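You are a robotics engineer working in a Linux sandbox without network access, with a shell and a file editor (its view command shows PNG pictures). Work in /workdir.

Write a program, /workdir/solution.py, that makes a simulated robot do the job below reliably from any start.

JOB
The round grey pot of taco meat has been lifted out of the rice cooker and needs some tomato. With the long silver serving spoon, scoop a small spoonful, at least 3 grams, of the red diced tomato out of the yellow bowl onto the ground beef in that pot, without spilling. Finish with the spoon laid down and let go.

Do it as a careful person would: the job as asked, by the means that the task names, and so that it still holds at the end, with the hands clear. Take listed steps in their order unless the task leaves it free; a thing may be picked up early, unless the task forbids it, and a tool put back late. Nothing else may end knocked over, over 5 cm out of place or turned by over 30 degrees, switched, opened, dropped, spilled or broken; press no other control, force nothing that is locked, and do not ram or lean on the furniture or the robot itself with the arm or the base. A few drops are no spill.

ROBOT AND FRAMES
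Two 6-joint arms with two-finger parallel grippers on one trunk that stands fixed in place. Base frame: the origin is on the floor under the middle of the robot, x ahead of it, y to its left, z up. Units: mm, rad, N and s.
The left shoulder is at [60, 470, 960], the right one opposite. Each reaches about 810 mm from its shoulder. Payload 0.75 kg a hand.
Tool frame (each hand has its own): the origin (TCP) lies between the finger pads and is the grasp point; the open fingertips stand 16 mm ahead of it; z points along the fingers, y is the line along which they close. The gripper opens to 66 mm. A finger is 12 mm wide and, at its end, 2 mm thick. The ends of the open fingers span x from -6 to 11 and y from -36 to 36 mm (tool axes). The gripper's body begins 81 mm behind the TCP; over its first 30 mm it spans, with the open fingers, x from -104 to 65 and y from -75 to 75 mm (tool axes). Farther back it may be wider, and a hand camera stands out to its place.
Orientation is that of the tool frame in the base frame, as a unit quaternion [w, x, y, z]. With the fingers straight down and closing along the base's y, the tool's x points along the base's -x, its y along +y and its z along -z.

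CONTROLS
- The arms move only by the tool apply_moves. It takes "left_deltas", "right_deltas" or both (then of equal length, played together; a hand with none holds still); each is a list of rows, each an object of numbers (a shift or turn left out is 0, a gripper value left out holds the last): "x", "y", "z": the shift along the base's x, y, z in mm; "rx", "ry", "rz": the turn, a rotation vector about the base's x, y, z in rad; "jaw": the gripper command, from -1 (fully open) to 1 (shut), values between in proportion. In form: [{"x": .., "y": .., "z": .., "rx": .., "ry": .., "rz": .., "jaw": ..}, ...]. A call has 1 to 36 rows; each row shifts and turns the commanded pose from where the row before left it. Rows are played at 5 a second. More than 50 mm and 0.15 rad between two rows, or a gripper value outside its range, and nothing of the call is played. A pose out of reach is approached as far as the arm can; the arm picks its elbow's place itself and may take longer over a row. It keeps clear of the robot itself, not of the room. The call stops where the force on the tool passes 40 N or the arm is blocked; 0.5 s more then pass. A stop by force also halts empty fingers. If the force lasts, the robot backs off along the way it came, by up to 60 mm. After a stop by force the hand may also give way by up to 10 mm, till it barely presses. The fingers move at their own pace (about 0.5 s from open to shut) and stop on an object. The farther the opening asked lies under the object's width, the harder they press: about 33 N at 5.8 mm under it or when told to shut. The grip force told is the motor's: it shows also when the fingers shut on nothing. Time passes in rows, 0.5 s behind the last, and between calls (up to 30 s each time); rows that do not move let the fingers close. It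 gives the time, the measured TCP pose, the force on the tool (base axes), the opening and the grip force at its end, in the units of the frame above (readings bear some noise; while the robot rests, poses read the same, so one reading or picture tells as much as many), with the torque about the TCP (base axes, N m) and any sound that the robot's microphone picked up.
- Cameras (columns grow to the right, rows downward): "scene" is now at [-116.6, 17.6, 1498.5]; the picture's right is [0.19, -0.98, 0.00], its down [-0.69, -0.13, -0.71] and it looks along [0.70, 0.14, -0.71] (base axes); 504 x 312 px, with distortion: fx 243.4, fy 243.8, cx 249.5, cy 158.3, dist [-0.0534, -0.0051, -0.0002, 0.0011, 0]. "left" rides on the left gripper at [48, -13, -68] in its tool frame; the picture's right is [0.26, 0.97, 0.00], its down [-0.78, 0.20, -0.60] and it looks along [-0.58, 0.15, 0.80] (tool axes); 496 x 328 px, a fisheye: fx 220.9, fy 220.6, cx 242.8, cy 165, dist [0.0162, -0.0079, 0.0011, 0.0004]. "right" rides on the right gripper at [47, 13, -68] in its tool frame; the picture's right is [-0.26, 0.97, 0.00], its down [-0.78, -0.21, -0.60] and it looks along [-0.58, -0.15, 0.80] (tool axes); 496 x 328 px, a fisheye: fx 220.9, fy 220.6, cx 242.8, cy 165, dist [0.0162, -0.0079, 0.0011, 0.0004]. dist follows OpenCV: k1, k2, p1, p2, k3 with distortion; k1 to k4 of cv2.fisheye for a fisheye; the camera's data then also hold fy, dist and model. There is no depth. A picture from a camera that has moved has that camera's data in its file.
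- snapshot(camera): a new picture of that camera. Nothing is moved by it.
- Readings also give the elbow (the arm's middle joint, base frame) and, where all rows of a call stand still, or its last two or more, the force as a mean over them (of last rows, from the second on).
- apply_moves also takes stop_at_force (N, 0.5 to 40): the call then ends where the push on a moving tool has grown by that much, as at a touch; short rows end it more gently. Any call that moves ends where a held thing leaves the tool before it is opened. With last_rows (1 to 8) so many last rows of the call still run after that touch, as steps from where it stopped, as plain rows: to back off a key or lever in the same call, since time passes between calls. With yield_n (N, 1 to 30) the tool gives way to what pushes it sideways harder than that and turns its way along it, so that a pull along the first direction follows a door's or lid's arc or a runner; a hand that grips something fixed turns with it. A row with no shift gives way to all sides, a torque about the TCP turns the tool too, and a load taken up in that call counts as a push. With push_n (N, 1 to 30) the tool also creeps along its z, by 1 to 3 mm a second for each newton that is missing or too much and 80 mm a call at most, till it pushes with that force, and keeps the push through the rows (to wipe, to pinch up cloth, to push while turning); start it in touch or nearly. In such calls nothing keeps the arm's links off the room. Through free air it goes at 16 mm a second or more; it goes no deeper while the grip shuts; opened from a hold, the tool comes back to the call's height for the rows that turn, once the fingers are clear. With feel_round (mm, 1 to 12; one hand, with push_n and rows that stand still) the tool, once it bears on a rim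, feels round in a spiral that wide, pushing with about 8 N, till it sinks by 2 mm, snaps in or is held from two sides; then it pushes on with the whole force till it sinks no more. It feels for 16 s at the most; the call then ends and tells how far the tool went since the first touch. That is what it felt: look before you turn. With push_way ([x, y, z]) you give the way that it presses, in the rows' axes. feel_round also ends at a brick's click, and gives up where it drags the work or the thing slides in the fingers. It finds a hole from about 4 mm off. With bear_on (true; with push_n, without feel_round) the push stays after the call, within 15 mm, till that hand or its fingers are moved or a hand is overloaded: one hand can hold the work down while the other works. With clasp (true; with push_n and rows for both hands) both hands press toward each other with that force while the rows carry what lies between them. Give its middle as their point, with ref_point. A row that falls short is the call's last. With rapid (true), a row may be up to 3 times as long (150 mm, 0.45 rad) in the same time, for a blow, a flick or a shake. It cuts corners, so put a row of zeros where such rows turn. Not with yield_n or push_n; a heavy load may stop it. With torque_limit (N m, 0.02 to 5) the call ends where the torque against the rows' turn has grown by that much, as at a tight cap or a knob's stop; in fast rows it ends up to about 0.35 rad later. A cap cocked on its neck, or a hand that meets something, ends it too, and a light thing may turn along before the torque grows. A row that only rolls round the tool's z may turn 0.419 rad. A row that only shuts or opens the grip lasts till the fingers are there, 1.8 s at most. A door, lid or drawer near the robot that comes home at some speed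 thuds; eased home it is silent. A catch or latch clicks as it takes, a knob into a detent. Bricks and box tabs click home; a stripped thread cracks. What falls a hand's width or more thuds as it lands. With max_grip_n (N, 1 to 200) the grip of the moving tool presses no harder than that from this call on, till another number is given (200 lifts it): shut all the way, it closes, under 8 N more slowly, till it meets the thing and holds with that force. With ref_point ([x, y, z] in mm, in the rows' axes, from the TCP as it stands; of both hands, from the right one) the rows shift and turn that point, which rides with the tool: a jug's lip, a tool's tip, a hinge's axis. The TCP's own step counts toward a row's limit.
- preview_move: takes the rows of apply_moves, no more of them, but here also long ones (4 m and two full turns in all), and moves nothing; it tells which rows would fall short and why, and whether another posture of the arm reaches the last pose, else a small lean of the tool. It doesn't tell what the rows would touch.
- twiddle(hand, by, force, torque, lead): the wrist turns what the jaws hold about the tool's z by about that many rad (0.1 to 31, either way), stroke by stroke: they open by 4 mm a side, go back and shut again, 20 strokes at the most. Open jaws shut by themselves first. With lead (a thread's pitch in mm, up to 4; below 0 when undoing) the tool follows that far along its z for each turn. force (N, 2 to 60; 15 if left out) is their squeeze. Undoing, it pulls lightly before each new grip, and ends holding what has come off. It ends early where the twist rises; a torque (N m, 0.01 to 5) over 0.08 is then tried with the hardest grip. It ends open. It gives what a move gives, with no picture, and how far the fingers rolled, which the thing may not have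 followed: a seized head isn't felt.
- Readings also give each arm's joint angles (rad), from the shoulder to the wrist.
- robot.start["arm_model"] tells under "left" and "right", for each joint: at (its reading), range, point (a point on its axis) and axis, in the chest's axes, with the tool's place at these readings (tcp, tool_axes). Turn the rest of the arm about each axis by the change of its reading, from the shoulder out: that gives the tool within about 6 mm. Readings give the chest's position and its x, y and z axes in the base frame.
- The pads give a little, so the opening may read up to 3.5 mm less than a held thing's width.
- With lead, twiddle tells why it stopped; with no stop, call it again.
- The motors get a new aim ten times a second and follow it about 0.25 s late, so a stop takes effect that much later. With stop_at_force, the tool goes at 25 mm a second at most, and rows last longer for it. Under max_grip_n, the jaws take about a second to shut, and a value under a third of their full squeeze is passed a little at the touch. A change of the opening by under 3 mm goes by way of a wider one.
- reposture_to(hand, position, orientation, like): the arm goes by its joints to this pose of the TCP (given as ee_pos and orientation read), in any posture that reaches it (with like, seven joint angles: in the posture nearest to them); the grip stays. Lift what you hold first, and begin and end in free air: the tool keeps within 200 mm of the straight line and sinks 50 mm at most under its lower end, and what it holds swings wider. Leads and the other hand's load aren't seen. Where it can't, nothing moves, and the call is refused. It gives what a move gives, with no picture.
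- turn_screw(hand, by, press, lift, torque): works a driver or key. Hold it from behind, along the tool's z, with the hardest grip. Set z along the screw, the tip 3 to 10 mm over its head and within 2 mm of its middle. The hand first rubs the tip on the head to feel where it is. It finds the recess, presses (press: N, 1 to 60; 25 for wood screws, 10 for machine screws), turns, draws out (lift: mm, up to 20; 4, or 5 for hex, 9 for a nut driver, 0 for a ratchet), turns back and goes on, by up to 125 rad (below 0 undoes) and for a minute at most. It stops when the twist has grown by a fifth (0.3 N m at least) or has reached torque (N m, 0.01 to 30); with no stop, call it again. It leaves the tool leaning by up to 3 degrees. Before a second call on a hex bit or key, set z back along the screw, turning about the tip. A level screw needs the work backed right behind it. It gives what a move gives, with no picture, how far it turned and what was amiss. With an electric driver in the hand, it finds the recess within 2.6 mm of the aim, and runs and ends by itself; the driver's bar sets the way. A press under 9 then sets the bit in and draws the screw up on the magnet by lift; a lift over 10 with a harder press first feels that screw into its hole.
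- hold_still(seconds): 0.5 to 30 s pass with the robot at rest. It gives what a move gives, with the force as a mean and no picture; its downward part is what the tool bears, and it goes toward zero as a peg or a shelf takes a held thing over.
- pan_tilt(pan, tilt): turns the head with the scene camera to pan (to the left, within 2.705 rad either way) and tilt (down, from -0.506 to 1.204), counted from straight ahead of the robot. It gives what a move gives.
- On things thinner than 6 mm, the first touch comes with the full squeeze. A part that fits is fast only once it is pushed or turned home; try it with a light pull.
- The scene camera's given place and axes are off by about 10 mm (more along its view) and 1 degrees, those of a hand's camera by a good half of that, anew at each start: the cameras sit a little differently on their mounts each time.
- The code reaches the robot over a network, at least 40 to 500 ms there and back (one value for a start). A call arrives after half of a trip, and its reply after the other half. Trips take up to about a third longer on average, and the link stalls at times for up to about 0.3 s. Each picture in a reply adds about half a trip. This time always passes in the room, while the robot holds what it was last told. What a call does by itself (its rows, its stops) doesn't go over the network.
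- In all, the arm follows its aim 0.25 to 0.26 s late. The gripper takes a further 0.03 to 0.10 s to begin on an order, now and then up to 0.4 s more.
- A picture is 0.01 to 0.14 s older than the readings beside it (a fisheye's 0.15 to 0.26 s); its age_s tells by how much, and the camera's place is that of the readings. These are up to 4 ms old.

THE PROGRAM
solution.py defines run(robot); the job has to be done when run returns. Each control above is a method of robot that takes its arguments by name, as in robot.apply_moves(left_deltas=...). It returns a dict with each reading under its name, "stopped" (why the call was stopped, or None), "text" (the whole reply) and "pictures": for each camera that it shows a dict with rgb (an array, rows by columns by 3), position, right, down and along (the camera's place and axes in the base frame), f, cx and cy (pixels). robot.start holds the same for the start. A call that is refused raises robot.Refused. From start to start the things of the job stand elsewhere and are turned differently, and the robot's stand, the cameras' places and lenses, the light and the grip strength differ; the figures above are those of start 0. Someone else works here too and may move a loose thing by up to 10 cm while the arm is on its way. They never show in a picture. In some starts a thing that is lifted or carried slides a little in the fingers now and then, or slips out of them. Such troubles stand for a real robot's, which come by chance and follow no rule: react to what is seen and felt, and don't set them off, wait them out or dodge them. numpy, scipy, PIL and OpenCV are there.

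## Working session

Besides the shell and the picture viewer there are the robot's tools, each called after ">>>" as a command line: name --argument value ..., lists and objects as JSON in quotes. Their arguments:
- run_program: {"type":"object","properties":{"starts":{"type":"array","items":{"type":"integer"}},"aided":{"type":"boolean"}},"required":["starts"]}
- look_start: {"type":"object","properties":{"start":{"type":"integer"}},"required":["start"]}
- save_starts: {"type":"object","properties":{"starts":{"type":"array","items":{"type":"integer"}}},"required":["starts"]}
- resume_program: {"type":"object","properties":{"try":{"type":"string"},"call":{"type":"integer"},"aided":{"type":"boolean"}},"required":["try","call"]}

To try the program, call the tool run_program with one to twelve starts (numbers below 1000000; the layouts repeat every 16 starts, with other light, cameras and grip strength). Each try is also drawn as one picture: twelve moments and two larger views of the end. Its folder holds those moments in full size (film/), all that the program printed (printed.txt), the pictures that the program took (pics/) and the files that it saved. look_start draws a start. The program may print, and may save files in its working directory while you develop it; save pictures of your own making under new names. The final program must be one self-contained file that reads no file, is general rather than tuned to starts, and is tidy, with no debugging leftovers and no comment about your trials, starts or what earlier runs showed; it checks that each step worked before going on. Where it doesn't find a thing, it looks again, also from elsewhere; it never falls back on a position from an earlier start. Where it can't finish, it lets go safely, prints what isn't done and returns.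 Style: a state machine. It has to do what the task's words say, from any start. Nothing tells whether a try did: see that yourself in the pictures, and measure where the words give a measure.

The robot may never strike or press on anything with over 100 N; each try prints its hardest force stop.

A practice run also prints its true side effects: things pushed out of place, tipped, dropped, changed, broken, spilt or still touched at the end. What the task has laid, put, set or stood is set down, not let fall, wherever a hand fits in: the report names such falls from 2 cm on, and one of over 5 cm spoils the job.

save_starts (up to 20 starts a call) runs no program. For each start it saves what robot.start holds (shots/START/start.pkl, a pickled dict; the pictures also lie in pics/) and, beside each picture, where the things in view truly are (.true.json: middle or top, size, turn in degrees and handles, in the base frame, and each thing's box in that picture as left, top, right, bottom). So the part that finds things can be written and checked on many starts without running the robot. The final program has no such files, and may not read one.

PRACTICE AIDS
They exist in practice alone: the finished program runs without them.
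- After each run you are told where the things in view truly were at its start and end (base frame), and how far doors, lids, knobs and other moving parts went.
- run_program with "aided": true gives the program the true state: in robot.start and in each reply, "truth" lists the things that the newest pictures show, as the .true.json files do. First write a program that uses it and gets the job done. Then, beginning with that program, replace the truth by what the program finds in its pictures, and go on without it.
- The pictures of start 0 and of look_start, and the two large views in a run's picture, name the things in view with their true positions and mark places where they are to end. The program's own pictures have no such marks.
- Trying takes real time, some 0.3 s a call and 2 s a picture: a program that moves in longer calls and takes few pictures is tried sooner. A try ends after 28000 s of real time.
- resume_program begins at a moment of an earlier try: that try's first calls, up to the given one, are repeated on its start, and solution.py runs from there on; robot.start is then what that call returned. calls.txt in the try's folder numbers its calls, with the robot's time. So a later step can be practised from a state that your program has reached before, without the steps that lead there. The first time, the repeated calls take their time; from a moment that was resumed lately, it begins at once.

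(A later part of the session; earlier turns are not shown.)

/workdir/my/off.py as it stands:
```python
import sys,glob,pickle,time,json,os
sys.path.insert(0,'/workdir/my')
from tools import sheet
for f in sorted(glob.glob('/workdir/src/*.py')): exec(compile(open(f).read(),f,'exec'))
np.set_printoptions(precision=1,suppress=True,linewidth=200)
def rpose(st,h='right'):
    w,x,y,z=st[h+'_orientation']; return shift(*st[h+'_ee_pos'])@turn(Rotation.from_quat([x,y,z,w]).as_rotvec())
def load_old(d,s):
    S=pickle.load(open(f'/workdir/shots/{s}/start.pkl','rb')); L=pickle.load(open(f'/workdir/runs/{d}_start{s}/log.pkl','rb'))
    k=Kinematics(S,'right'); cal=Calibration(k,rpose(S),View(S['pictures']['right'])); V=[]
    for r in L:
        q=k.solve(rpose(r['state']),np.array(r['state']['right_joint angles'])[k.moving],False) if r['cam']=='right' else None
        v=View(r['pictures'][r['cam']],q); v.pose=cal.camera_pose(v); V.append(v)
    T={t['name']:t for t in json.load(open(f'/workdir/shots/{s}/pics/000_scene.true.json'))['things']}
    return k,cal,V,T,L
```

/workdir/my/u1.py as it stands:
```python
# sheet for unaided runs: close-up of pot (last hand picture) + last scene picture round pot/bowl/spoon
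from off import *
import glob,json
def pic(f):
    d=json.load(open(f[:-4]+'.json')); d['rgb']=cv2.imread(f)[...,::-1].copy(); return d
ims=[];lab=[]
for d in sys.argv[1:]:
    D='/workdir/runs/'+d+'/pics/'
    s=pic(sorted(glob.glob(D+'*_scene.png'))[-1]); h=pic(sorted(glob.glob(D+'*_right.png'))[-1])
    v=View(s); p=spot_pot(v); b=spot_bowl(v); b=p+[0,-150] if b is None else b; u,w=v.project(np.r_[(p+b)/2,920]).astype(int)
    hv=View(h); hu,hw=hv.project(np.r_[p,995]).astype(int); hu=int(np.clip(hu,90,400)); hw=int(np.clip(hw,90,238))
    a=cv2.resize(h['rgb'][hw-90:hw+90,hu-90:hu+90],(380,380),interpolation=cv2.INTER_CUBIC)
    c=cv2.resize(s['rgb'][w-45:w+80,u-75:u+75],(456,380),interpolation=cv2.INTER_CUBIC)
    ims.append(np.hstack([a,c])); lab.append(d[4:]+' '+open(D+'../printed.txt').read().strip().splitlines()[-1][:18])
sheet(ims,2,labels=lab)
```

>>> run_program --starts '[3020,3021,3022,3023,3024,3025,3026,3027,3028,3029,3030,3031]' --aided false

```text
start 3020: the program ran to its end; ended at 198 s after 105 calls; force stops 0; side effects: none; picture: runs/045_start3020/film.png
truly, at the start (base frame, mm): serving spoon middle [440.0, -143.0, 910.0], turned 0.0 degrees; tomato bowl middle [620.0, -180.0, 926.0], turned -90.0 degrees; inner pot middle [598.0, 48.0, 962.0], turned -173.0 degrees
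truly, at the end (base frame, mm): serving spoon middle [463.0, -104.0, 911.0], turned 10.0 degrees; tomato bowl middle [619.0, -179.0, 926.0], turned -90.0 degrees; inner pot middle [598.0, 48.0, 962.0], turned -173.0 degrees; small bowl middle [670.0, 445.0, 920.0], turned -90.0 degrees
truly, parts that move: linen drawer slides from 0 (shut) to 340 (open) mm: 0 at the start, 0 to 0 on the way, 0 at the end; packet drawer slides from 0 (shut) to 340 (open) mm: 0 at the start, 0 to 0 on the way, 0 at the end; warm button slides from 0 (shut) to 2 (open) mm: -0 at the start, -0 to -0 on the way, -0 at the end; lid release button slides from 0 (shut) to 4 (open) mm: -0 at the start, -0 to -0 on the way, -0 at the end; rice cooker lid turns from 0 (shut) to 91 (open) degrees: 91 at the start, 91 to 91 on the way, 91 at the end; cook button slides from 0 (shut) to 2 (open) mm: -0 at the start, -0 to -0 on the way, -0 at the end; black air fryer heat dial turns from 0 (shut) to 240 (open) degrees: 0 at the start, 0 to 0 on the way, 0 at the end
grasp: the spoon has been moved
Done: 4.7 g of tomato or more is on the beef, and the spoon lies on the counter.

start 3021: the program ran to its end; ended at 134 s after 77 calls; force stops 0; side effects: none; picture: runs/045_start3021/film.png
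truly, at the start (base frame, mm): serving spoon middle [340.0, -143.0, 910.0], turned 0.0 degrees; tomato bowl middle [520.0, -180.0, 926.0], turned -90.0 degrees; inner pot middle [510.0, 31.0, 962.0], turned 89.0 degrees; lid release button middle [685.0, 30.0, 1028.0], slid to -0.0 (shut 0.0, open 4.0); linen drawer middle [446.0, -16.0, 742.0], slid to 0.0 (shut 0.0, open 340.0)
truly, at the end (base frame, mm): serving spoon middle [339.0, -119.0, 910.0], turned 0.0 degrees; tomato bowl middle [520.0, -179.0, 926.0], turned -90.0 degrees; inner pot middle [510.0, 31.0, 962.0], turned 89.0 degrees; black air fryer plug middle [540.0, -638.0, 1062.0], turned 180.0 degrees; small bowl middle [570.0, 445.0, 920.0], turned -90.0 degrees; taco shell middle [602.0, 573.0, 932.0], turned 4.0 degrees; cooking spoon middle [655.0, -365.0, 915.0], turned 68.0 degrees; utensil drawer middle [446.0, 406.0, 742.0], slid to 0.0 (shut 0.0, open 340.0)
truly, parts that move: lid release button slides from 0 (shut) to 4 (open) mm: -0 at the start, -0 to -0 on the way, -0 at the end; linen drawer slides from 0 (shut) to 340 (open) mm: 0 at the start, 0 to 0 on the way, 0 at the end; utensil drawer slides from 0 (shut) to 340 (open) mm: 0 at the start, 0 to 0 on the way, 0 at the end; packet drawer slides from 0 (shut) to 340 (open) mm: 0 at the start, 0 to 0 on the way, 0 at the end; rice cooker lid turns from 0 (shut) to 91 (open) degrees: 91 at the start, 91 to 91 on the way, 91 at the end; cook button slides from 0 (shut) to 2 (open) mm: -0 at the start, -0 to -0 on the way, -0 at the end; warm button slides from 0 (shut) to 2 (open) mm: -0 at the start, -0 to -0 on the way, -0 at the end; black air fryer heat dial turns from 0 (shut) to 240 (open) degrees: 0 at the start, 0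 to 0 on the way, 0 at the end
Done: 6.0 g of tomato or more is on the beef, and the spoon lies on the counter.

start 3022: the program ran to its end; ended at 136 s after 71 calls; force stops 0; side effects: none; picture: runs/045_start3022/film.png
truly, at the start (base frame, mm): serving spoon middle [440.0, -143.0, 910.0], turned 0.0 degrees; tomato bowl middle [620.0, -180.0, 926.0], turned -90.0 degrees; inner pot middle [596.0, 29.0, 962.0], turned -80.0 degrees
truly, at the end (base frame, mm): serving spoon middle [438.0, -117.0, 910.0], turned 0.0 degrees; tomato bowl middle [618.0, -177.0, 926.0], turned -91.0 degrees; inner pot middle [596.0, 29.0, 962.0], turned -80.0 degrees; small bowl middle [670.0, 445.0, 920.0], turned -90.0 degrees
truly, parts that move: linen drawer slides from 0 (shut) to 340 (open) mm: 0 at the start, 0 to 0 on the way, 0 at the end; packet drawer slides from 0 (shut) to 340 (open) mm: 0 at the start, 0 to 0 on the way, 0 at the end; lid release button slides from 0 (shut) to 4 (open) mm: -0 at the start, -0 to -0 on the way, -0 at the end; rice cooker lid turns from 0 (shut) to 91 (open) degrees: 91 at the start, 91 to 91 on the way, 91 at the end; cook button slides from 0 (shut) to 2 (open) mm: -0 at the start, -0 to -0 on the way, -0 at the end; warm button slides from 0 (shut) to 2 (open) mm: -0 at the start, -0 to -0 on the way, -0 at the end; black air fryer heat dial turns from 0 (shut) to 240 (open) degrees: 0 at the start, 0 to 0 on the way, 0 at the end
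Done: 4.9 g of tomato or more is on the beef, and the spoon lies on the counter.

start 3023: the program ran to its end; ended at 168 s after 77 calls; force stops 0; side effects: none; picture: runs/045_start3023/film.png
truly, at the start (base frame, mm): serving spoon middle [390.0, -193.0, 910.0], turned 0.0 degrees; tomato bowl middle [570.0, -230.0, 926.0], turned -90.0 degrees; inner pot middle [561.0, -33.0, 962.0], turned 2.0 degrees; small bowl middle [620.0, 395.0, 920.0], turned -90.0 degrees; taco shell middle [652.0, 523.0, 932.0], turned 4.0 degrees; taco shell middle [652.0, 595.0, 932.0], turned 1.0 degrees
truly, at the end (base frame, mm): serving spoon middle [387.0, -164.0, 910.0], turned -2.0 degrees; tomato bowl middle [570.0, -230.0, 926.0], turned -90.0 degrees; inner pot middle [561.0, -33.0, 962.0], turned 2.0 degrees; small bowl middle [620.0, 395.0, 920.0], turned -90.0 degrees; black air fryer plug middle [590.0, -688.0, 1062.0], turned -180.0 degrees; taco shell middle [652.0, 523.0, 932.0], turned 4.0 degrees; utensil drawer middle [496.0, 356.0, 742.0], slid to 0.0 (shut 0.0, open 340.0)
truly, parts that move: utensil drawer slides from 0 (shut) to 340 (open) mm: 0 at the start, 0 to 0 on the way, 0 at the end; packet drawer slides from 0 (shut) to 340 (open) mm: 0 at the start, 0 to 0 on the way, 0 at the end; linen drawer slides from 0 (shut) to 340 (open) mm: 0 at the start, 0 to 0 on the way, 0 at the end; lid release button slides from 0 (shut) to 4 (open) mm: -0 at the start, -0 to -0 on the way, -0 at the end; cook button slides from 0 (shut) to 2 (open) mm: -0 at the start, -0 to -0 on the way, -0 at the end; warm button slides from 0 (shut) to 2 (open) mm: -0 at the start, -0 to -0 on the way, -0 at the end; black air fryer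 heat dial turns from 0 (shut) to 240 (open) degrees: 0 at the start, 0 to 0 on the way, 0 at the end; rice cooker lid turns from 0 (shut) to 91 (open) degrees: 91 at the start, 91 to 91 on the way, 91 at the end
Done: 4.4 g of tomato or more is on the beef, and the spoon lies on the counter.

start 3024: the program ran to its end; ended at 163 s after 75 calls; force stops 0; side effects: none; picture: runs/045_start3024/film.png
truly, at the start (base frame, mm): serving spoon middle [440.0, -143.0, 910.0], turned 0.0 degrees; tomato bowl middle [620.0, -180.0, 926.0], turned -90.0 degrees; inner pot middle [596.0, 17.0, 962.0], turned 12.0 degrees
truly, at the end (base frame, mm): serving spoon middle [442.0, -117.0, 910.0], turned 0.0 degrees; tomato bowl middle [620.0, -180.0, 926.0], turned -90.0 degrees; inner pot middle [596.0, 17.0, 962.0], turned 12.0 degrees; small bowl middle [670.0, 445.0, 920.0], turned -90.0 degrees
truly, parts that move: linen drawer slides from 0 (shut) to 340 (open) mm: 0 at the start, 0 to 0 on the way, 0 at the end; packet drawer slides from 0 (shut) to 340 (open) mm: 0 at the start, 0 to 0 on the way, 0 at the end; lid release button slides from 0 (shut) to 4 (open) mm: -0 at the start, -0 to -0 on the way, -0 at the end; cook button slides from 0 (shut) to 2 (open) mm: -0 at the start, -0 to -0 on the way, -0 at the end; warm button slides from 0 (shut) to 2 (open) mm: -0 at the start, -0 to -0 on the way, -0 at the end; black air fryer heat dial turns from 0 (shut) to 240 (open) degrees: 0 at the start, 0 to 0 on the way, 0 at the end; rice cooker lid turns from 0 (shut) to 91 (open) degrees: 91 at the start, 91 to 91 on the way, 91 at the end
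Done: 5.3 g of tomato or more is on the beef, and the spoon lies on the counter.

start 3025: the program ran to its end; ended at 156 s after 74 calls; force stops 0; side effects: none; picture: runs/045_start3025/film.png
truly, at the start (base frame, mm): serving spoon middle [340.0, -143.0, 910.0], turned 0.0 degrees; tomato bowl middle [520.0, -180.0, 926.0], turned -90.0 degrees; inner pot middle [501.0, 8.0, 962.0], turned -89.0 degrees; lid release button middle [685.0, 30.0, 1028.0], slid to -0.0 (shut 0.0, open 4.0); linen drawer middle [446.0, -16.0, 742.0], slid to 0.0 (shut 0.0, open 340.0)
truly, at the end (base frame, mm): serving spoon middle [337.0, -121.0, 910.0], turned 1.0 degrees; tomato bowl middle [519.0, -179.0, 926.0], turned -90.0 degrees; inner pot middle [501.0, 8.0, 962.0], turned -89.0 degrees; small bowl middle [570.0, 445.0, 920.0], turned -90.0 degrees; taco shell middle [602.0, 573.0, 932.0], turned 4.0 degrees; cooking spoon middle [655.0, -365.0, 915.0], turned 68.0 degrees; utensil drawer middle [446.0, 406.0, 742.0], slid to 0.0 (shut 0.0, open 340.0); packet drawer middle [446.0, -439.0, 742.0], slid to 0.0 (shut 0.0, open 340.0)
truly, parts that move: lid release button slides from 0 (shut) to 4 (open) mm: -0 at the start, -0 to -0 on the way, -0 at the end; linen drawer slides from 0 (shut) to 340 (open) mm: 0 at the start, 0 to 0 on the way, 0 at the end; utensil drawer slides from 0 (shut) to 340 (open) mm: 0 at the start, 0 to 0 on the way, 0 at the end; packet drawer slides from 0 (shut) to 340 (open) mm: 0 at the start, 0 to 0 on the way, 0 at the end; rice cooker lid turns from 0 (shut) to 91 (open) degrees: 91 at the start, 91 to 91 on the way, 91 at the end; cook button slides from 0 (shut) to 2 (open) mm: -0 at the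 start, -0 to -0 on the way, -0 at the end; warm button slides from 0 (shut) to 2 (open) mm: -0 at the start, -0 to -0 on the way, -0 at the end; black air fryer heat dial turns from 0 (shut) to 240 (open) degrees: 0 at the start, 0 to 0 on the way, 0 at the end
Done: 6.0 g of tomato or more is on the beef, and the spoon lies on the counter.

start 3026: the program ran to its end; ended at 423 s after 303 calls; force stops 1, the hardest at 40 N; side effects: none; picture: runs/045_start3026/film.png
truly, at the start (base frame, mm): serving spoon middle [390.0, -143.0, 910.0], turned 0.0 degrees; tomato bowl middle [570.0, -180.0, 926.0], turned -90.0 degrees; inner pot middle [545.0, 43.0, 962.0], turned 5.0 degrees; linen drawer middle [496.0, -16.0, 742.0], slid to 0.0 (shut 0.0, open 340.0)
truly, at the end (base frame, mm): serving spoon middle [394.0, -115.0, 910.0], turned 1.0 degrees; tomato bowl middle [570.0, -180.0, 926.0], turned -90.0 degrees; inner pot middle [545.0, 43.0, 962.0], turned 5.0 degrees; small bowl middle [620.0, 445.0, 920.0], turned -90.0 degrees; utensil drawer middle [496.0, 406.0, 742.0], slid to 0.0 (shut 0.0, open 340.0); taco shell middle [652.0, 573.0, 932.0], turned 4.0 degrees
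truly, parts that move: linen drawer slides from 0 (shut) to 340 (open) mm: 0 at the start, 0 to 0 on the way, 0 at the end; packet drawer slides from 0 (shut) to 340 (open) mm: 0 at the start, 0 to 0 on the way, 0 at the end; lid release button slides from 0 (shut) to 4 (open) mm: -0 at the start, -0 to -0 on the way, -0 at the end; warm button slides from 0 (shut) to 2 (open) mm: -0 at the start, -0 to -0 on the way, -0 at the end; rice cooker lid turns from 0 (shut) to 91 (open) degrees: 91 at the start, 91 to 91 on the way, 91 at the end; cook button slides from 0 (shut) to 2 (open) mm: -0 at the start, -0 to -0 on the way, -0 at the end; utensil drawer slides from 0 (shut) to 340 (open) mm: 0 at the start, 0 to 0 on the way, 0 at the end; black air fryer heat dial turns from 0 (shut) to 240 (open) degrees: 0 at the start, 0 to 0 on the way, 0 at the end
lift: the right arm stopped: stopped in row 7 (right hand): the held thing left the tool; the commanded pose is now the measured one
grasp: the right arm stopped: stopped in row 2 (right hand): the force on the tool passed its limit at 40 N (the readings are from after the stop); the commanded pose is now the measured one
lift: the spoon sits badly in the fingers
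grasp: the spoon has been moved
lift: the right arm stopped: stopped in row 16 (right hand): the held thing left the tool; the commanded pose is now the measured one
Done: 5.5 g of tomato or more is on the beef, and the spoon lies on the counter.

start 3027: the program ran to its end; ended at 146 s after 77 calls; force stops 0; side effects: none; picture: runs/045_start3027/film.png
truly, at the start (base frame, mm): serving spoon middle [340.0, -143.0, 910.0], turned 0.0 degrees; tomato bowl middle [520.0, -180.0, 926.0], turned -90.0 degrees; inner pot middle [506.0, 5.0, 962.0], turned 175.0 degrees; cooking spoon middle [655.0, -365.0, 915.0], turned 68.0 degrees; lid release button middle [685.0, 30.0, 1028.0], slid to -0.0 (shut 0.0, open 4.0); black air fryer plug middle [540.0, -638.0, 1062.0], turned 180.0 degrees; linen drawer middle [446.0, -16.0, 742.0], slid to 0.0 (shut 0.0, open 340.0); packet drawer middle [446.0, -439.0, 742.0], slid to 0.0 (shut 0.0, open 340.0); cook button middle [710.0, -121.0, 963.0], slid to -0.0 (shut 0.0, open 2.0)
truly, at the end (base frame, mm): serving spoon middle [338.0, -121.0, 910.0], turned 0.0 degrees; tomato bowl middle [519.0, -179.0, 926.0], turned -90.0 degrees; inner pot middle [506.0, 5.0, 962.0], turned 175.0 degrees; black air fryer plug middle [540.0, -638.0, 1062.0], turned 180.0 degrees; small bowl middle [570.0, 445.0, 920.0], turned -90.0 degrees; cooking spoon middle [655.0, -365.0, 915.0], turned 68.0 degrees; taco shell middle [602.0, 573.0, 932.0], turned 4.0 degrees; utensil drawer middle [446.0, 406.0, 742.0], slid to 0.0 (shut 0.0, open 340.0); packet drawer middle [446.0, -439.0, 742.0], slid to 0.0 (shut 0.0, open 340.0)
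truly, parts that move: lid release button slides from 0 (shut) to 4 (open) mm: -0 at the start, -0 to -0 on the way, -0 at the end; linen drawer slides from 0 (shut) to 340 (open) mm: 0 at the start, 0 to 0 on the way, 0 at the end; packet drawer slides from 0 (shut) to 340 (open) mm: 0 at the start, 0 to 0 on the way, 0 at the end; cook button slides from 0 (shut) to 2 (open) mm: -0 at the start, -0 to -0 on the way, -0 at the end; utensil drawer slides from 0 (shut) to 340 (open) mm: 0 at the start, 0 to 0 on the way, 0 at the end; rice cooker lid turns from 0 (shut) to 91 (open) degrees: 91 at the start, 91 to 91 on the way, 91 at the end; warm button slides from 0 (shut) to 2 (open) mm: -0 at the start, -0 to -0 on the way, -0 at the end; black air fryer heat dial turns from 0 (shut) to 240 (open) degrees: 0 at the start, 0 to 0 on the way, 0 at the end
Done: 5.1 g of tomato or more is on the beef, and the spoon lies on the counter.

start 3028: the program ran to its end; ended at 139 s after 75 calls; force stops 0; side effects: none; picture: runs/045_start3028/film.png
truly, at the start (base frame, mm): serving spoon middle [440.0, -193.0, 910.0], turned 0.0 degrees; tomato bowl middle [620.0, -230.0, 926.0], turned -90.0 degrees; inner pot middle [612.0, 31.0, 962.0], turned 178.0 degrees; small bowl middle [670.0, 395.0, 920.0], turned -90.0 degrees; taco shell middle [702.0, 523.0, 932.0], turned 4.0 degrees; taco shell middle [702.0, 595.0, 932.0], turned 1.0 degrees; taco platter middle [702.0, 595.0, 907.0], turned -89.0 degrees; taco shell middle [702.0, 667.0, 932.0], turned -2.0 degrees; utensil drawer middle [546.0, 356.0, 742.0], slid to 0.0 (shut 0.0, open 340.0)
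truly, at the end (base frame, mm): serving spoon middle [437.0, -165.0, 910.0], turned 1.0 degrees; tomato bowl middle [620.0, -230.0, 926.0], turned -90.0 degrees; inner pot middle [612.0, 31.0, 962.0], turned 178.0 degrees; small bowl middle [670.0, 395.0, 920.0], turned -90.0 degrees
truly, parts that move: utensil drawer slides from 0 (shut) to 340 (open) mm: 0 at the start, 0 to 0 on the way, 0 at the end; linen drawer slides from 0 (shut) to 340 (open) mm: 0 at the start, 0 to 0 on the way, 0 at the end; packet drawer slides from 0 (shut) to 340 (open) mm: 0 at the start, 0 to 0 on the way, 0 at the end; lid release button slides from 0 (shut) to 4 (open) mm: -0 at the start, -0 to -0 on the way, -0 at the end; warm button slides from 0 (shut) to 2 (open) mm: -0 at the start, -0 to -0 on the way, -0 at the end; cook button slides from 0 (shut) to 2 (open) mm: -0 at the start, -0 to -0 on the way, -0 at the end; black air fryer heat dial turns from 0 (shut) to 240 (open) degrees: 0 at the start, 0 to 0 on the way, 0 at the end; rice cooker lid turns from 0 (shut) to 91 (open) degrees: 91 at the start, 91 to 91 on the way, 91 at the end
Done: 4.4 g of tomato or more is on the beef, and the spoon lies on the counter.

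start 3029: the program ran to its end; ended at 141 s after 75 calls; force stops 0; side effects: none; picture: runs/045_start3029/film.png
truly, at the start (base frame, mm): serving spoon middle [440.0, -143.0, 910.0], turned 0.0 degrees; tomato bowl middle [620.0, -180.0, 926.0], turned -90.0 degrees; inner pot middle [612.0, 15.0, 962.0], turned 178.0 degrees
truly, at the end (base frame, mm): serving spoon middle [440.0, -121.0, 910.0], turned -1.0 degrees; tomato bowl middle [620.0, -180.0, 926.0], turned -90.0 degrees; inner pot middle [612.0, 15.0, 962.0], turned 178.0 degrees; small bowl middle [670.0, 445.0, 920.0], turned -90.0 degrees
truly, parts that move: packet drawer slides from 0 (shut) to 340 (open) mm: 0 at the start, 0 to 0 on the way, 0 at the end; linen drawer slides from 0 (shut) to 340 (open) mm: 0 at the start, 0 to 0 on the way, 0 at the end; lid release button slides from 0 (shut) to 4 (open) mm: -0 at the start, -0 to -0 on the way, -0 at the end; rice cooker lid turns from 0 (shut) to 91 (open) degrees: 91 at the start, 91 to 91 on the way, 91 at the end; cook button slides from 0 (shut) to 2 (open) mm: -0 at the start, -0 to -0 on the way, -0 at the end; warm button slides from 0 (shut) to 2 (open) mm: -0 at the start, -0 to -0 on the way, -0 at the end; black air fryer heat dial turns from 0 (shut) to 240 (open) degrees: 0 at the start, 0 to 0 on the way, 0 at the end
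Done: 3.7 g of tomato or more is on the beef, and the spoon lies on the counter.

start 3030: the program ran to its end; ended at 128 s after 75 calls; force stops 0; side effects: none; picture: runs/045_start3030/film.png
truly, at the start (base frame, mm): serving spoon middle [390.0, -193.0, 910.0], turned 0.0 degrees; tomato bowl middle [570.0, -230.0, 926.0], turned -90.0 degrees; inner pot middle [550.0, -30.0, 962.0], turned 172.0 degrees; small bowl middle [620.0, 395.0, 920.0], turned -90.0 degrees; taco shell middle [652.0, 523.0, 932.0], turned 4.0 degrees; taco shell middle [652.0, 595.0, 932.0], turned 1.0 degrees; taco platter middle [652.0, 595.0, 907.0], turned -89.0 degrees; taco shell middle [652.0, 667.0, 932.0], turned -2.0 degrees; utensil drawer middle [496.0, 356.0, 742.0], slid to 0.0 (shut 0.0, open 340.0); cooking spoon middle [705.0, -415.0, 915.0], turned 68.0 degrees; black air fryer plug middle [590.0, -688.0, 1062.0], turned -180.0 degrees
truly, at the end (base frame, mm): serving spoon middle [391.0, -161.0, 911.0], turned 2.0 degrees; tomato bowl middle [570.0, -230.0, 926.0], turned -90.0 degrees; inner pot middle [550.0, -30.0, 962.0], turned 172.0 degrees; small bowl middle [620.0, 395.0, 920.0], turned -90.0 degrees; black air fryer plug middle [590.0, -688.0, 1062.0], turned -180.0 degrees; taco shell middle [652.0, 523.0, 932.0], turned 4.0 degrees
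truly, parts that move: utensil drawer slides from 0 (shut) to 340 (open) mm: 0 at the start, 0 to 0 on the way, 0 at the end; packet drawer slides from 0 (shut) to 340 (open) mm: 0 at the start, 0 to 0 on the way, 0 at the end; linen drawer slides from 0 (shut) to 340 (open) mm: 0 at the start, 0 to 0 on the way, 0 at the end; lid release button slides from 0 (shut) to 4 (open) mm: -0 at the start, -0 to -0 on the way, -0 at the end; cook button slides from 0 (shut) to 2 (open) mm: -0 at the start, -0 to -0 on the way, -0 at the end; warm button slides from 0 (shut) to 2 (open) mm: -0 at the start, -0 to -0 on the way, -0 at the end; black air fryer heat dial turns from 0 (shut) to 240 (open) degrees: 0 at the start, 0 to 0 on the way, 0 at the end; rice cooker lid turns from 0 (shut) to 91 (open) degrees: 91 at the start, 91 to 91 on the way, 91 at the end
Done: 4.5 g of tomato or more is on the beef, and the spoon lies on the counter.

start 3031: the program ran to its end; ended at 148 s after 75 calls; force stops 0; side effects: none; picture: runs/045_start3031/film.png
truly, at the start (base frame, mm): serving spoon middle [340.0, -143.0, 910.0], turned 0.0 degrees; tomato bowl middle [520.0, -180.0, 926.0], turned -90.0 degrees; inner pot middle [506.0, 5.0, 962.0], turned 93.0 degrees; lid release button middle [685.0, 30.0, 1028.0], slid to -0.0 (shut 0.0, open 4.0); linen drawer middle [446.0, -16.0, 742.0], slid to 0.0 (shut 0.0, open 340.0); cook button middle [710.0, -121.0, 963.0], slid to -0.0 (shut 0.0, open 2.0)
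truly, at the end (base frame, mm): serving spoon middle [338.0, -115.0, 910.0], turned 2.0 degrees; tomato bowl middle [518.0, -178.0, 926.0], turned -89.0 degrees; inner pot middle [506.0, 5.0, 962.0], turned 93.0 degrees; black air fryer plug middle [540.0, -638.0, 1062.0], turned -180.0 degrees; small bowl middle [570.0, 445.0, 920.0], turned -90.0 degrees; taco shell middle [602.0, 573.0, 932.0], turned 4.0 degrees; cooking spoon middle [655.0, -365.0, 915.0], turned 68.0 degrees; utensil drawer middle [446.0, 406.0, 742.0], slid to 0.0 (shut 0.0, open 340.0); packet drawer middle [446.0, -439.0, 742.0], slid to 0.0 (shut 0.0, open 340.0)
truly, parts that move: lid release button slides from 0 (shut) to 4 (open) mm: -0 at the start, -0 to -0 on the way, -0 at the end; linen drawer slides from 0 (shut) to 340 (open) mm: 0 at the start, 0 to 0 on the way, 0 at the end; cook button slides from 0 (shut) to 2 (open) mm: -0 at the start, -0 to -0 on the way, -0 at the end; utensil drawer slides from 0 (shut) to 340 (open) mm: 0 at the start, 0 to 0 on the way, 0 at the end; packet drawer slides from 0 (shut) to 340 (open) mm: 0 at the start, 0 to 0 on the way, 0 at the end; warm button slides from 0 (shut) to 2 (open) mm: -0 at the start, -0 to -0 on the way, -0 at the end; rice cooker lid turns from 0 (shut) to 91 (open) degrees: 91 at the start, 91 to 91 on the way, 91 at the end; black air fryer heat dial turns from 0 (shut) to 240 (open) degrees: 0 at the start, 0 to 0 on the way, 0 at the end
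Done: 7.0 g of tomato or more is on the beef, and the spoon lies on the counter.
```

```bash
cd /workdir/my && python u1.py 045_start302{0,1,2,3,4,5} && cp v.png v_a.png && python u1.py 045_start302{6,7,8,9} 045_start303{0,1} && cp v.png v_b.png; cut -c1-170 ../runs/045_start3026/calls.txt | sed -n 40,135p
```

```text
40 48.4 s apply_moves
41 49.8 s apply_moves
42 54.3 s apply_moves
43 56.2 s apply_moves
44 57.3 s hold_still
45 58.6 s apply_moves
46 59.4 s apply_moves
47 61.6 s apply_moves
48 61.7 s snapshot
49 64.4 s apply_moves
50 65.5 s hold_still
51 65.5 s snapshot
52 68.0 s apply_moves
53 69.1 s hold_still
54 69.2 s snapshot
55 71.0 s apply_moves
56 72.0 s hold_still
57 72.1 s snapshot
58 74.5 s apply_moves
59 74.6 s snapshot
60 74.7 s snapshot
61 74.9 s snapshot
62 77.3 s hold_still
63 77.4 s snapshot
64 80.5 s apply_moves
65 81.6 s hold_still
66 81.7 s snapshot
67 83.5 s apply_moves
68 84.7 s hold_still
69 84.7 s snapshot
70 86.4 s apply_moves
71 87.6 s hold_still
72 87.7 s snapshot
73 89.9 s apply_moves
74 91.0 s hold_still
75 91.1 s snapshot
76 93.3 s apply_moves
77 94.3 s hold_still
78 94.4 s snapshot
79 95.7 s apply_moves
80 96.8 s hold_still
81 96.9 s snapshot
82 102.6 s apply_moves
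83 104.7 s apply_moves
84 105.7 s hold_still
85 105.8 s snapshot
86 108.3 s apply_moves
87 109.3 s apply_moves
88 110.3 s apply_moves
89 111.3 s apply_moves
90 112.3 s apply_moves
91 113.4 s hold_still
92 114.6 s apply_moves
93 117.0 s apply_moves
94 117.8 s apply_moves
95 119.8 s apply_moves
96 122.6 s apply_moves
97 122.7 s snapshot
98 125.3 s apply_moves
99 126.4 s hold_still
100 126.5 s snapshot
101 129.0 s apply_moves
102 130.1 s hold_still
103 130.2 s snapshot
104 131.8 s apply_moves
105 132.9 s hold_still
106 133.0 s snapshot
107 135.4 s apply_moves
108 135.5 s snapshot
109 135.6 s snapshot
110 135.8 s snapshot
111 138.7 s hold_still
112 138.8 s snapshot
113 142.1 s apply_moves
114 143.1 s hold_still
115 143.2 s snapshot
116 145.1 s apply_moves
117 146.2 s hold_still
118 146.3 s snapshot
119 148.1 s apply_moves
120 149.3 s hold_still
121 149.4 s snapshot
122 151.5 s apply_moves
123 152.6 s hold_still
124 152.7 s snapshot
125 154.5 s apply_moves
126 155.6 s hold_still
127 155.7 s snapshot
128 156.9 s apply_moves
129 158.0 s hold_still
130 158.1 s snapshot
131 163.6 s apply_moves
132 165.6 s apply_moves
133 166.7 s hold_still
134 166.8 s snapshot
135 169.3 s apply_moves
```

View /workdir/my/v_a.png

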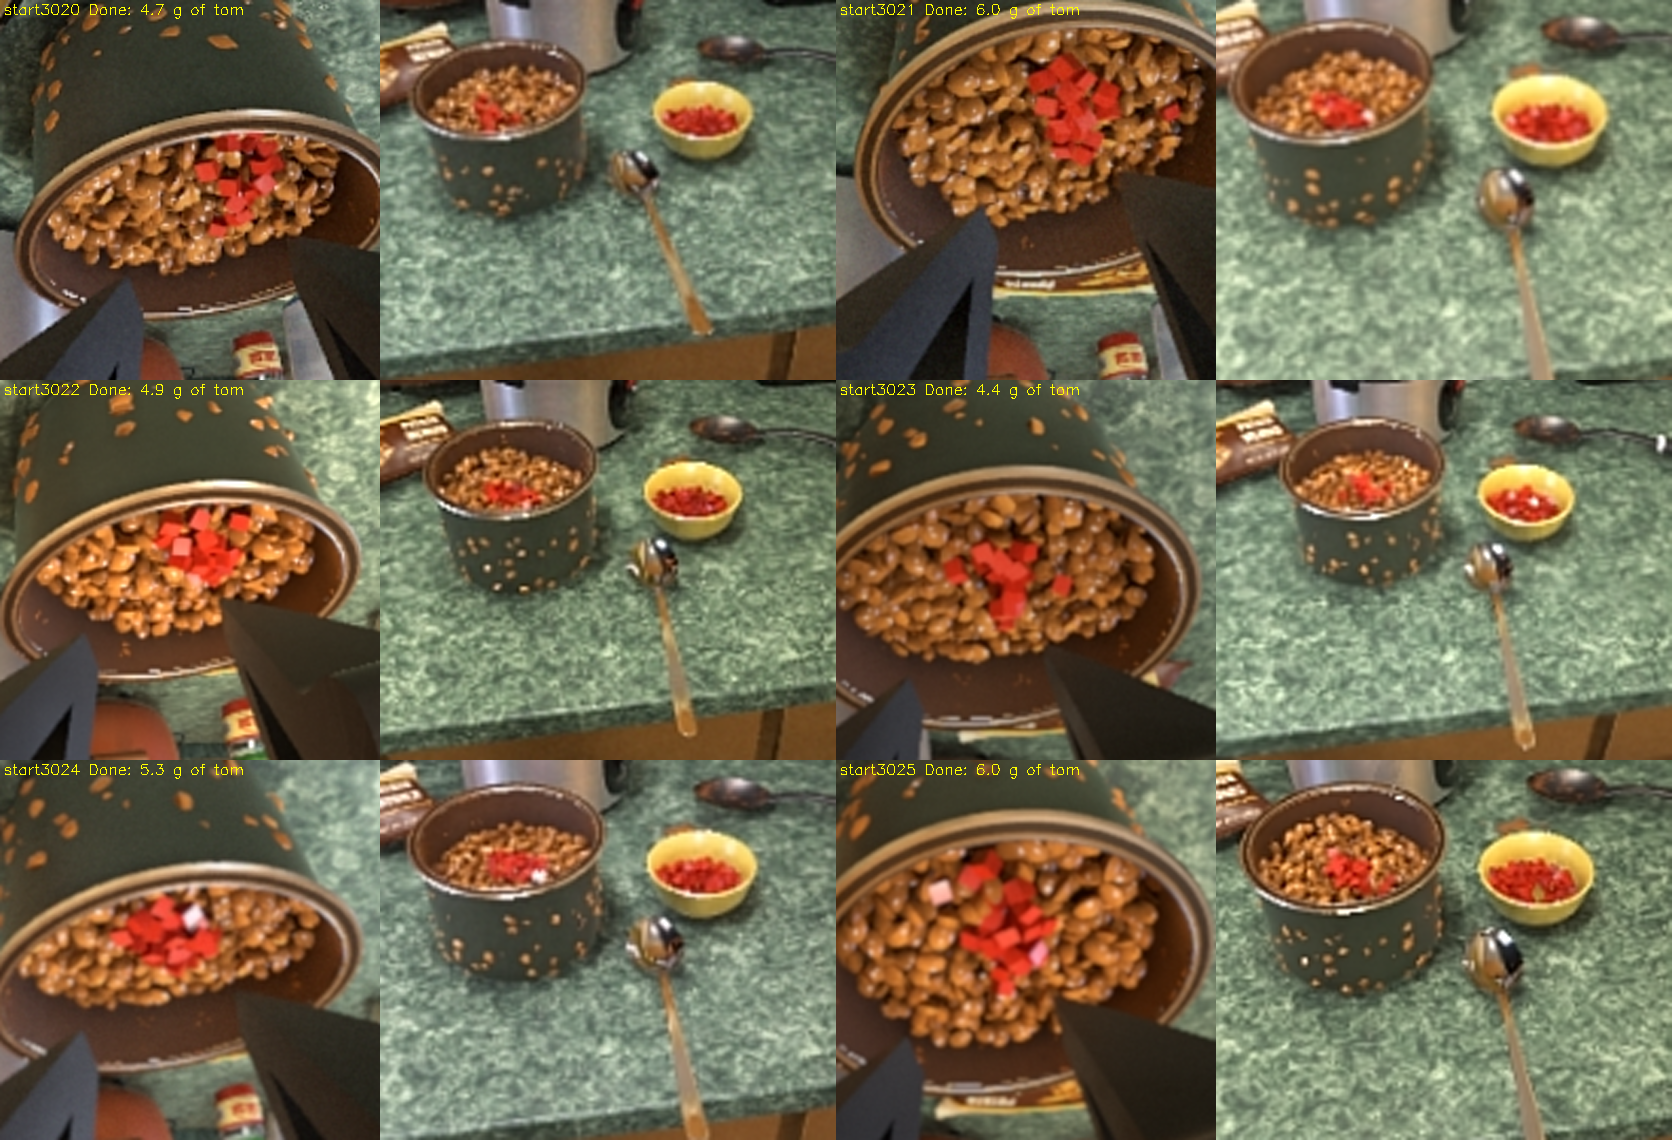

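View /workdir/my/v_b.png

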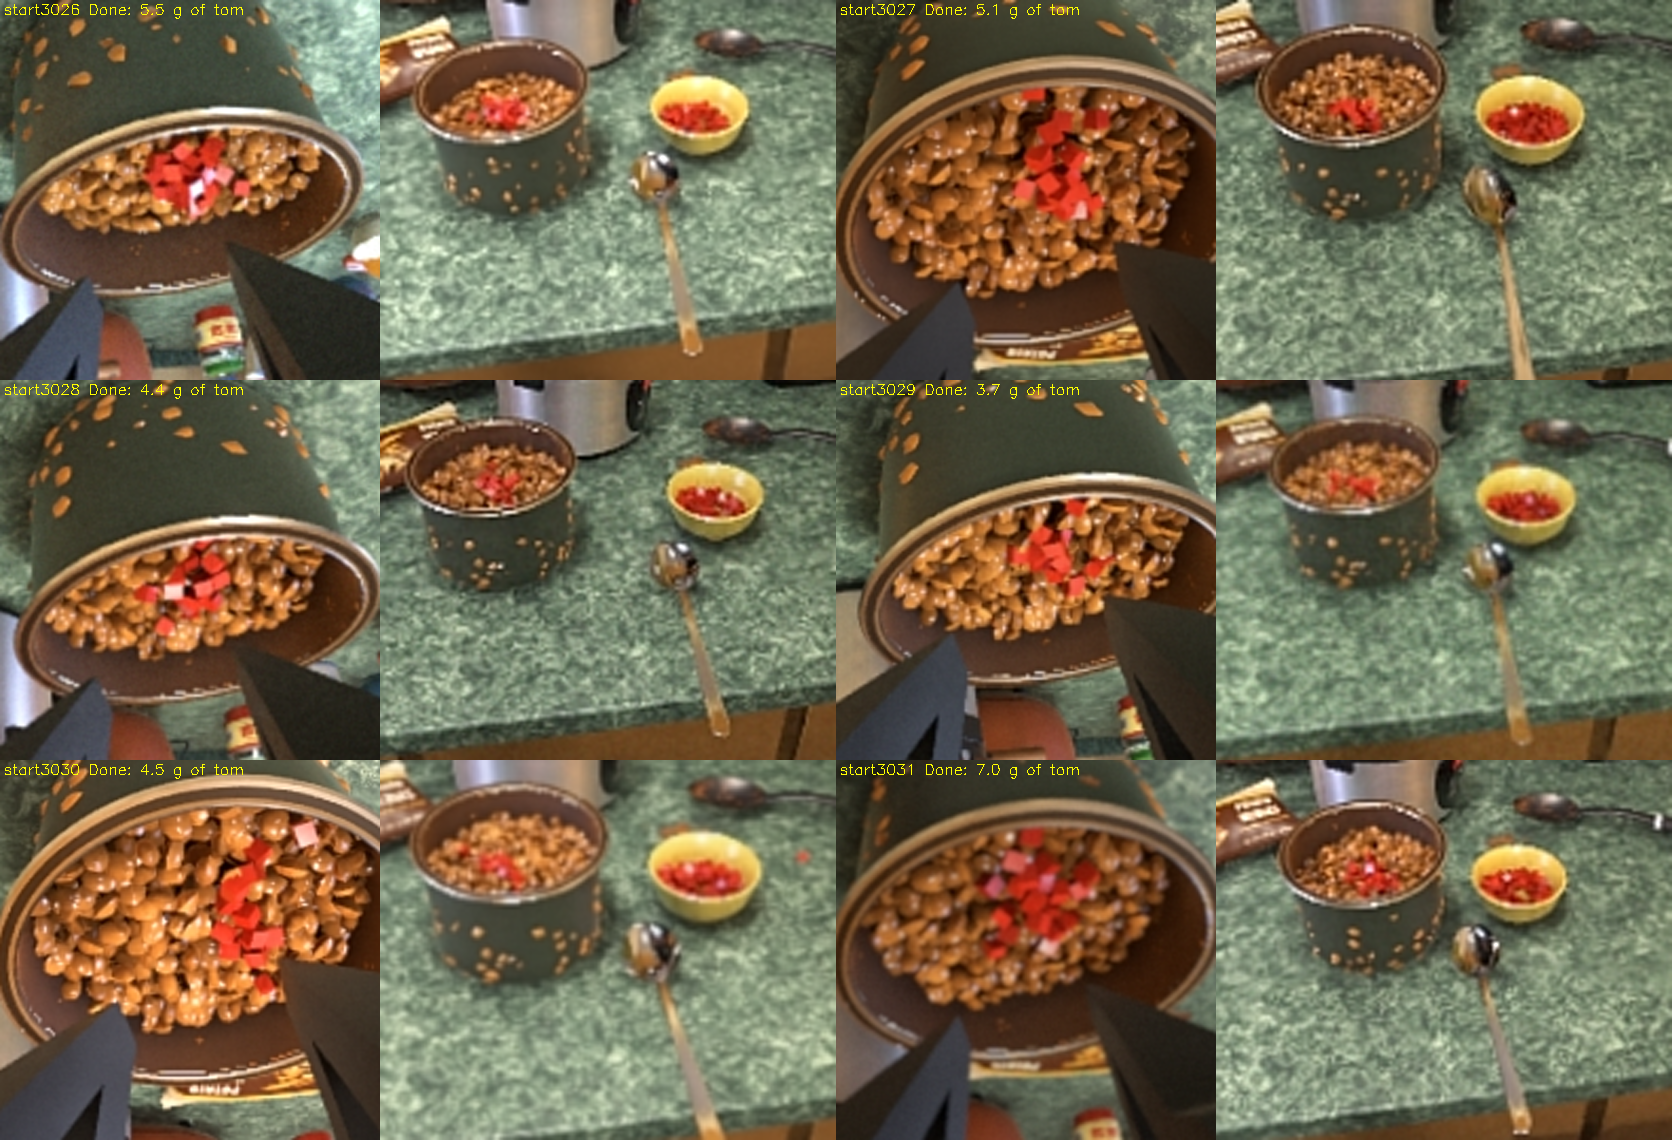

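View /workdir/runs/045_start3026/film.png

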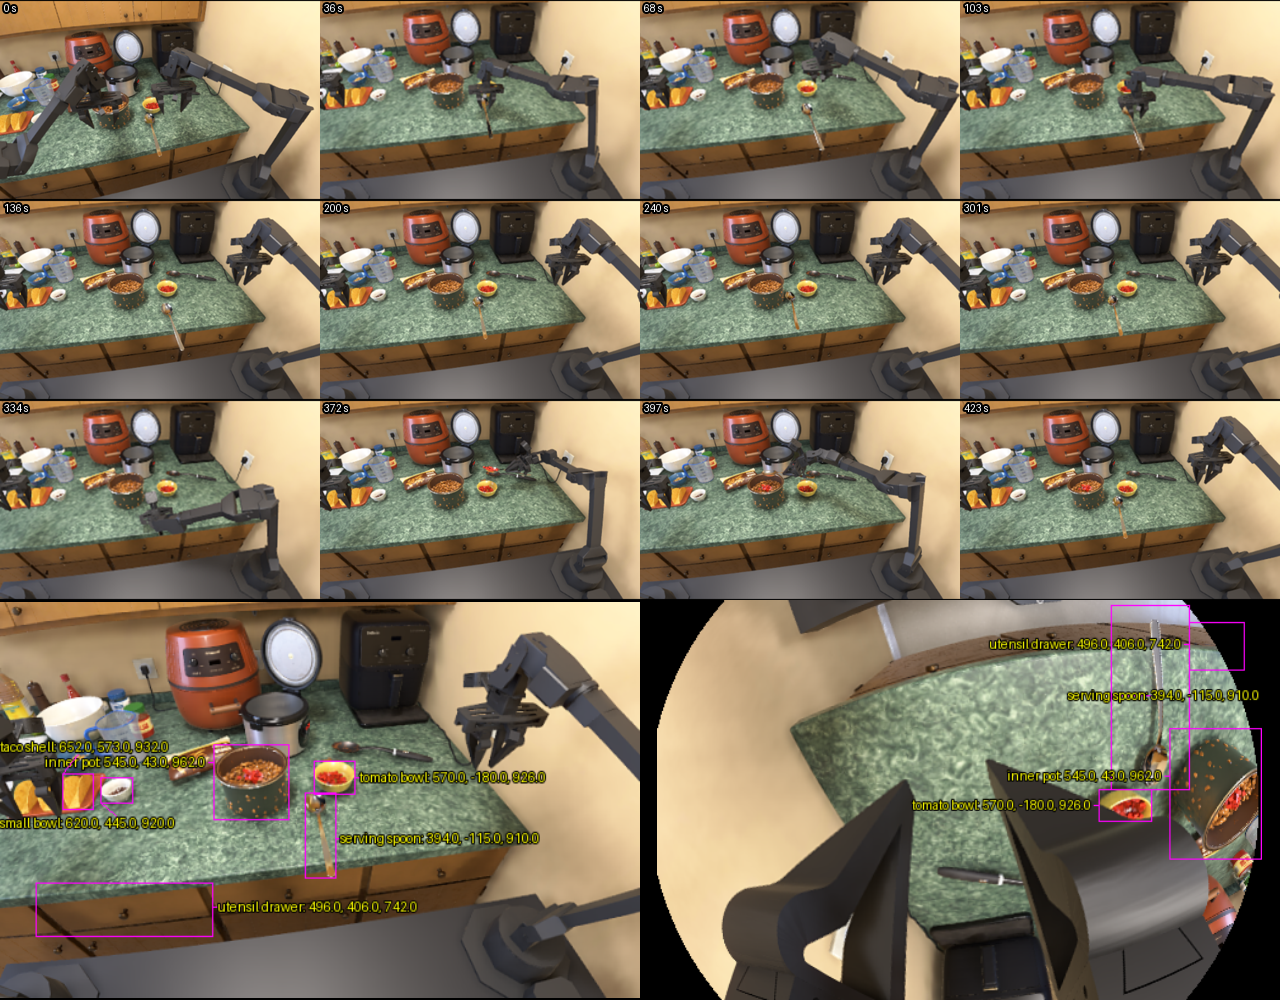

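```bash
cd /workdir/my && python u1.py 037_start200{4,5,6,7,9} 037_start2010 && cp v.png v_a.png && python u1.py 037_start201{1,2,3,4,5} && cp v.png v_b.png; cd ..; md5sum solution.py runs/045_start3031/solution.py runs/044_start3008/solution.py; grep -nE "open\(|truth|imwrite|pickle|sleep" solution.py
```

```text
5e5c61292e20aae732c749ef32f465ca  solution.py
5e5c61292e20aae732c749ef32f465ca  runs/045_start3031/solution.py
5e5c61292e20aae732c749ef32f465ca  runs/044_start3008/solution.py
```

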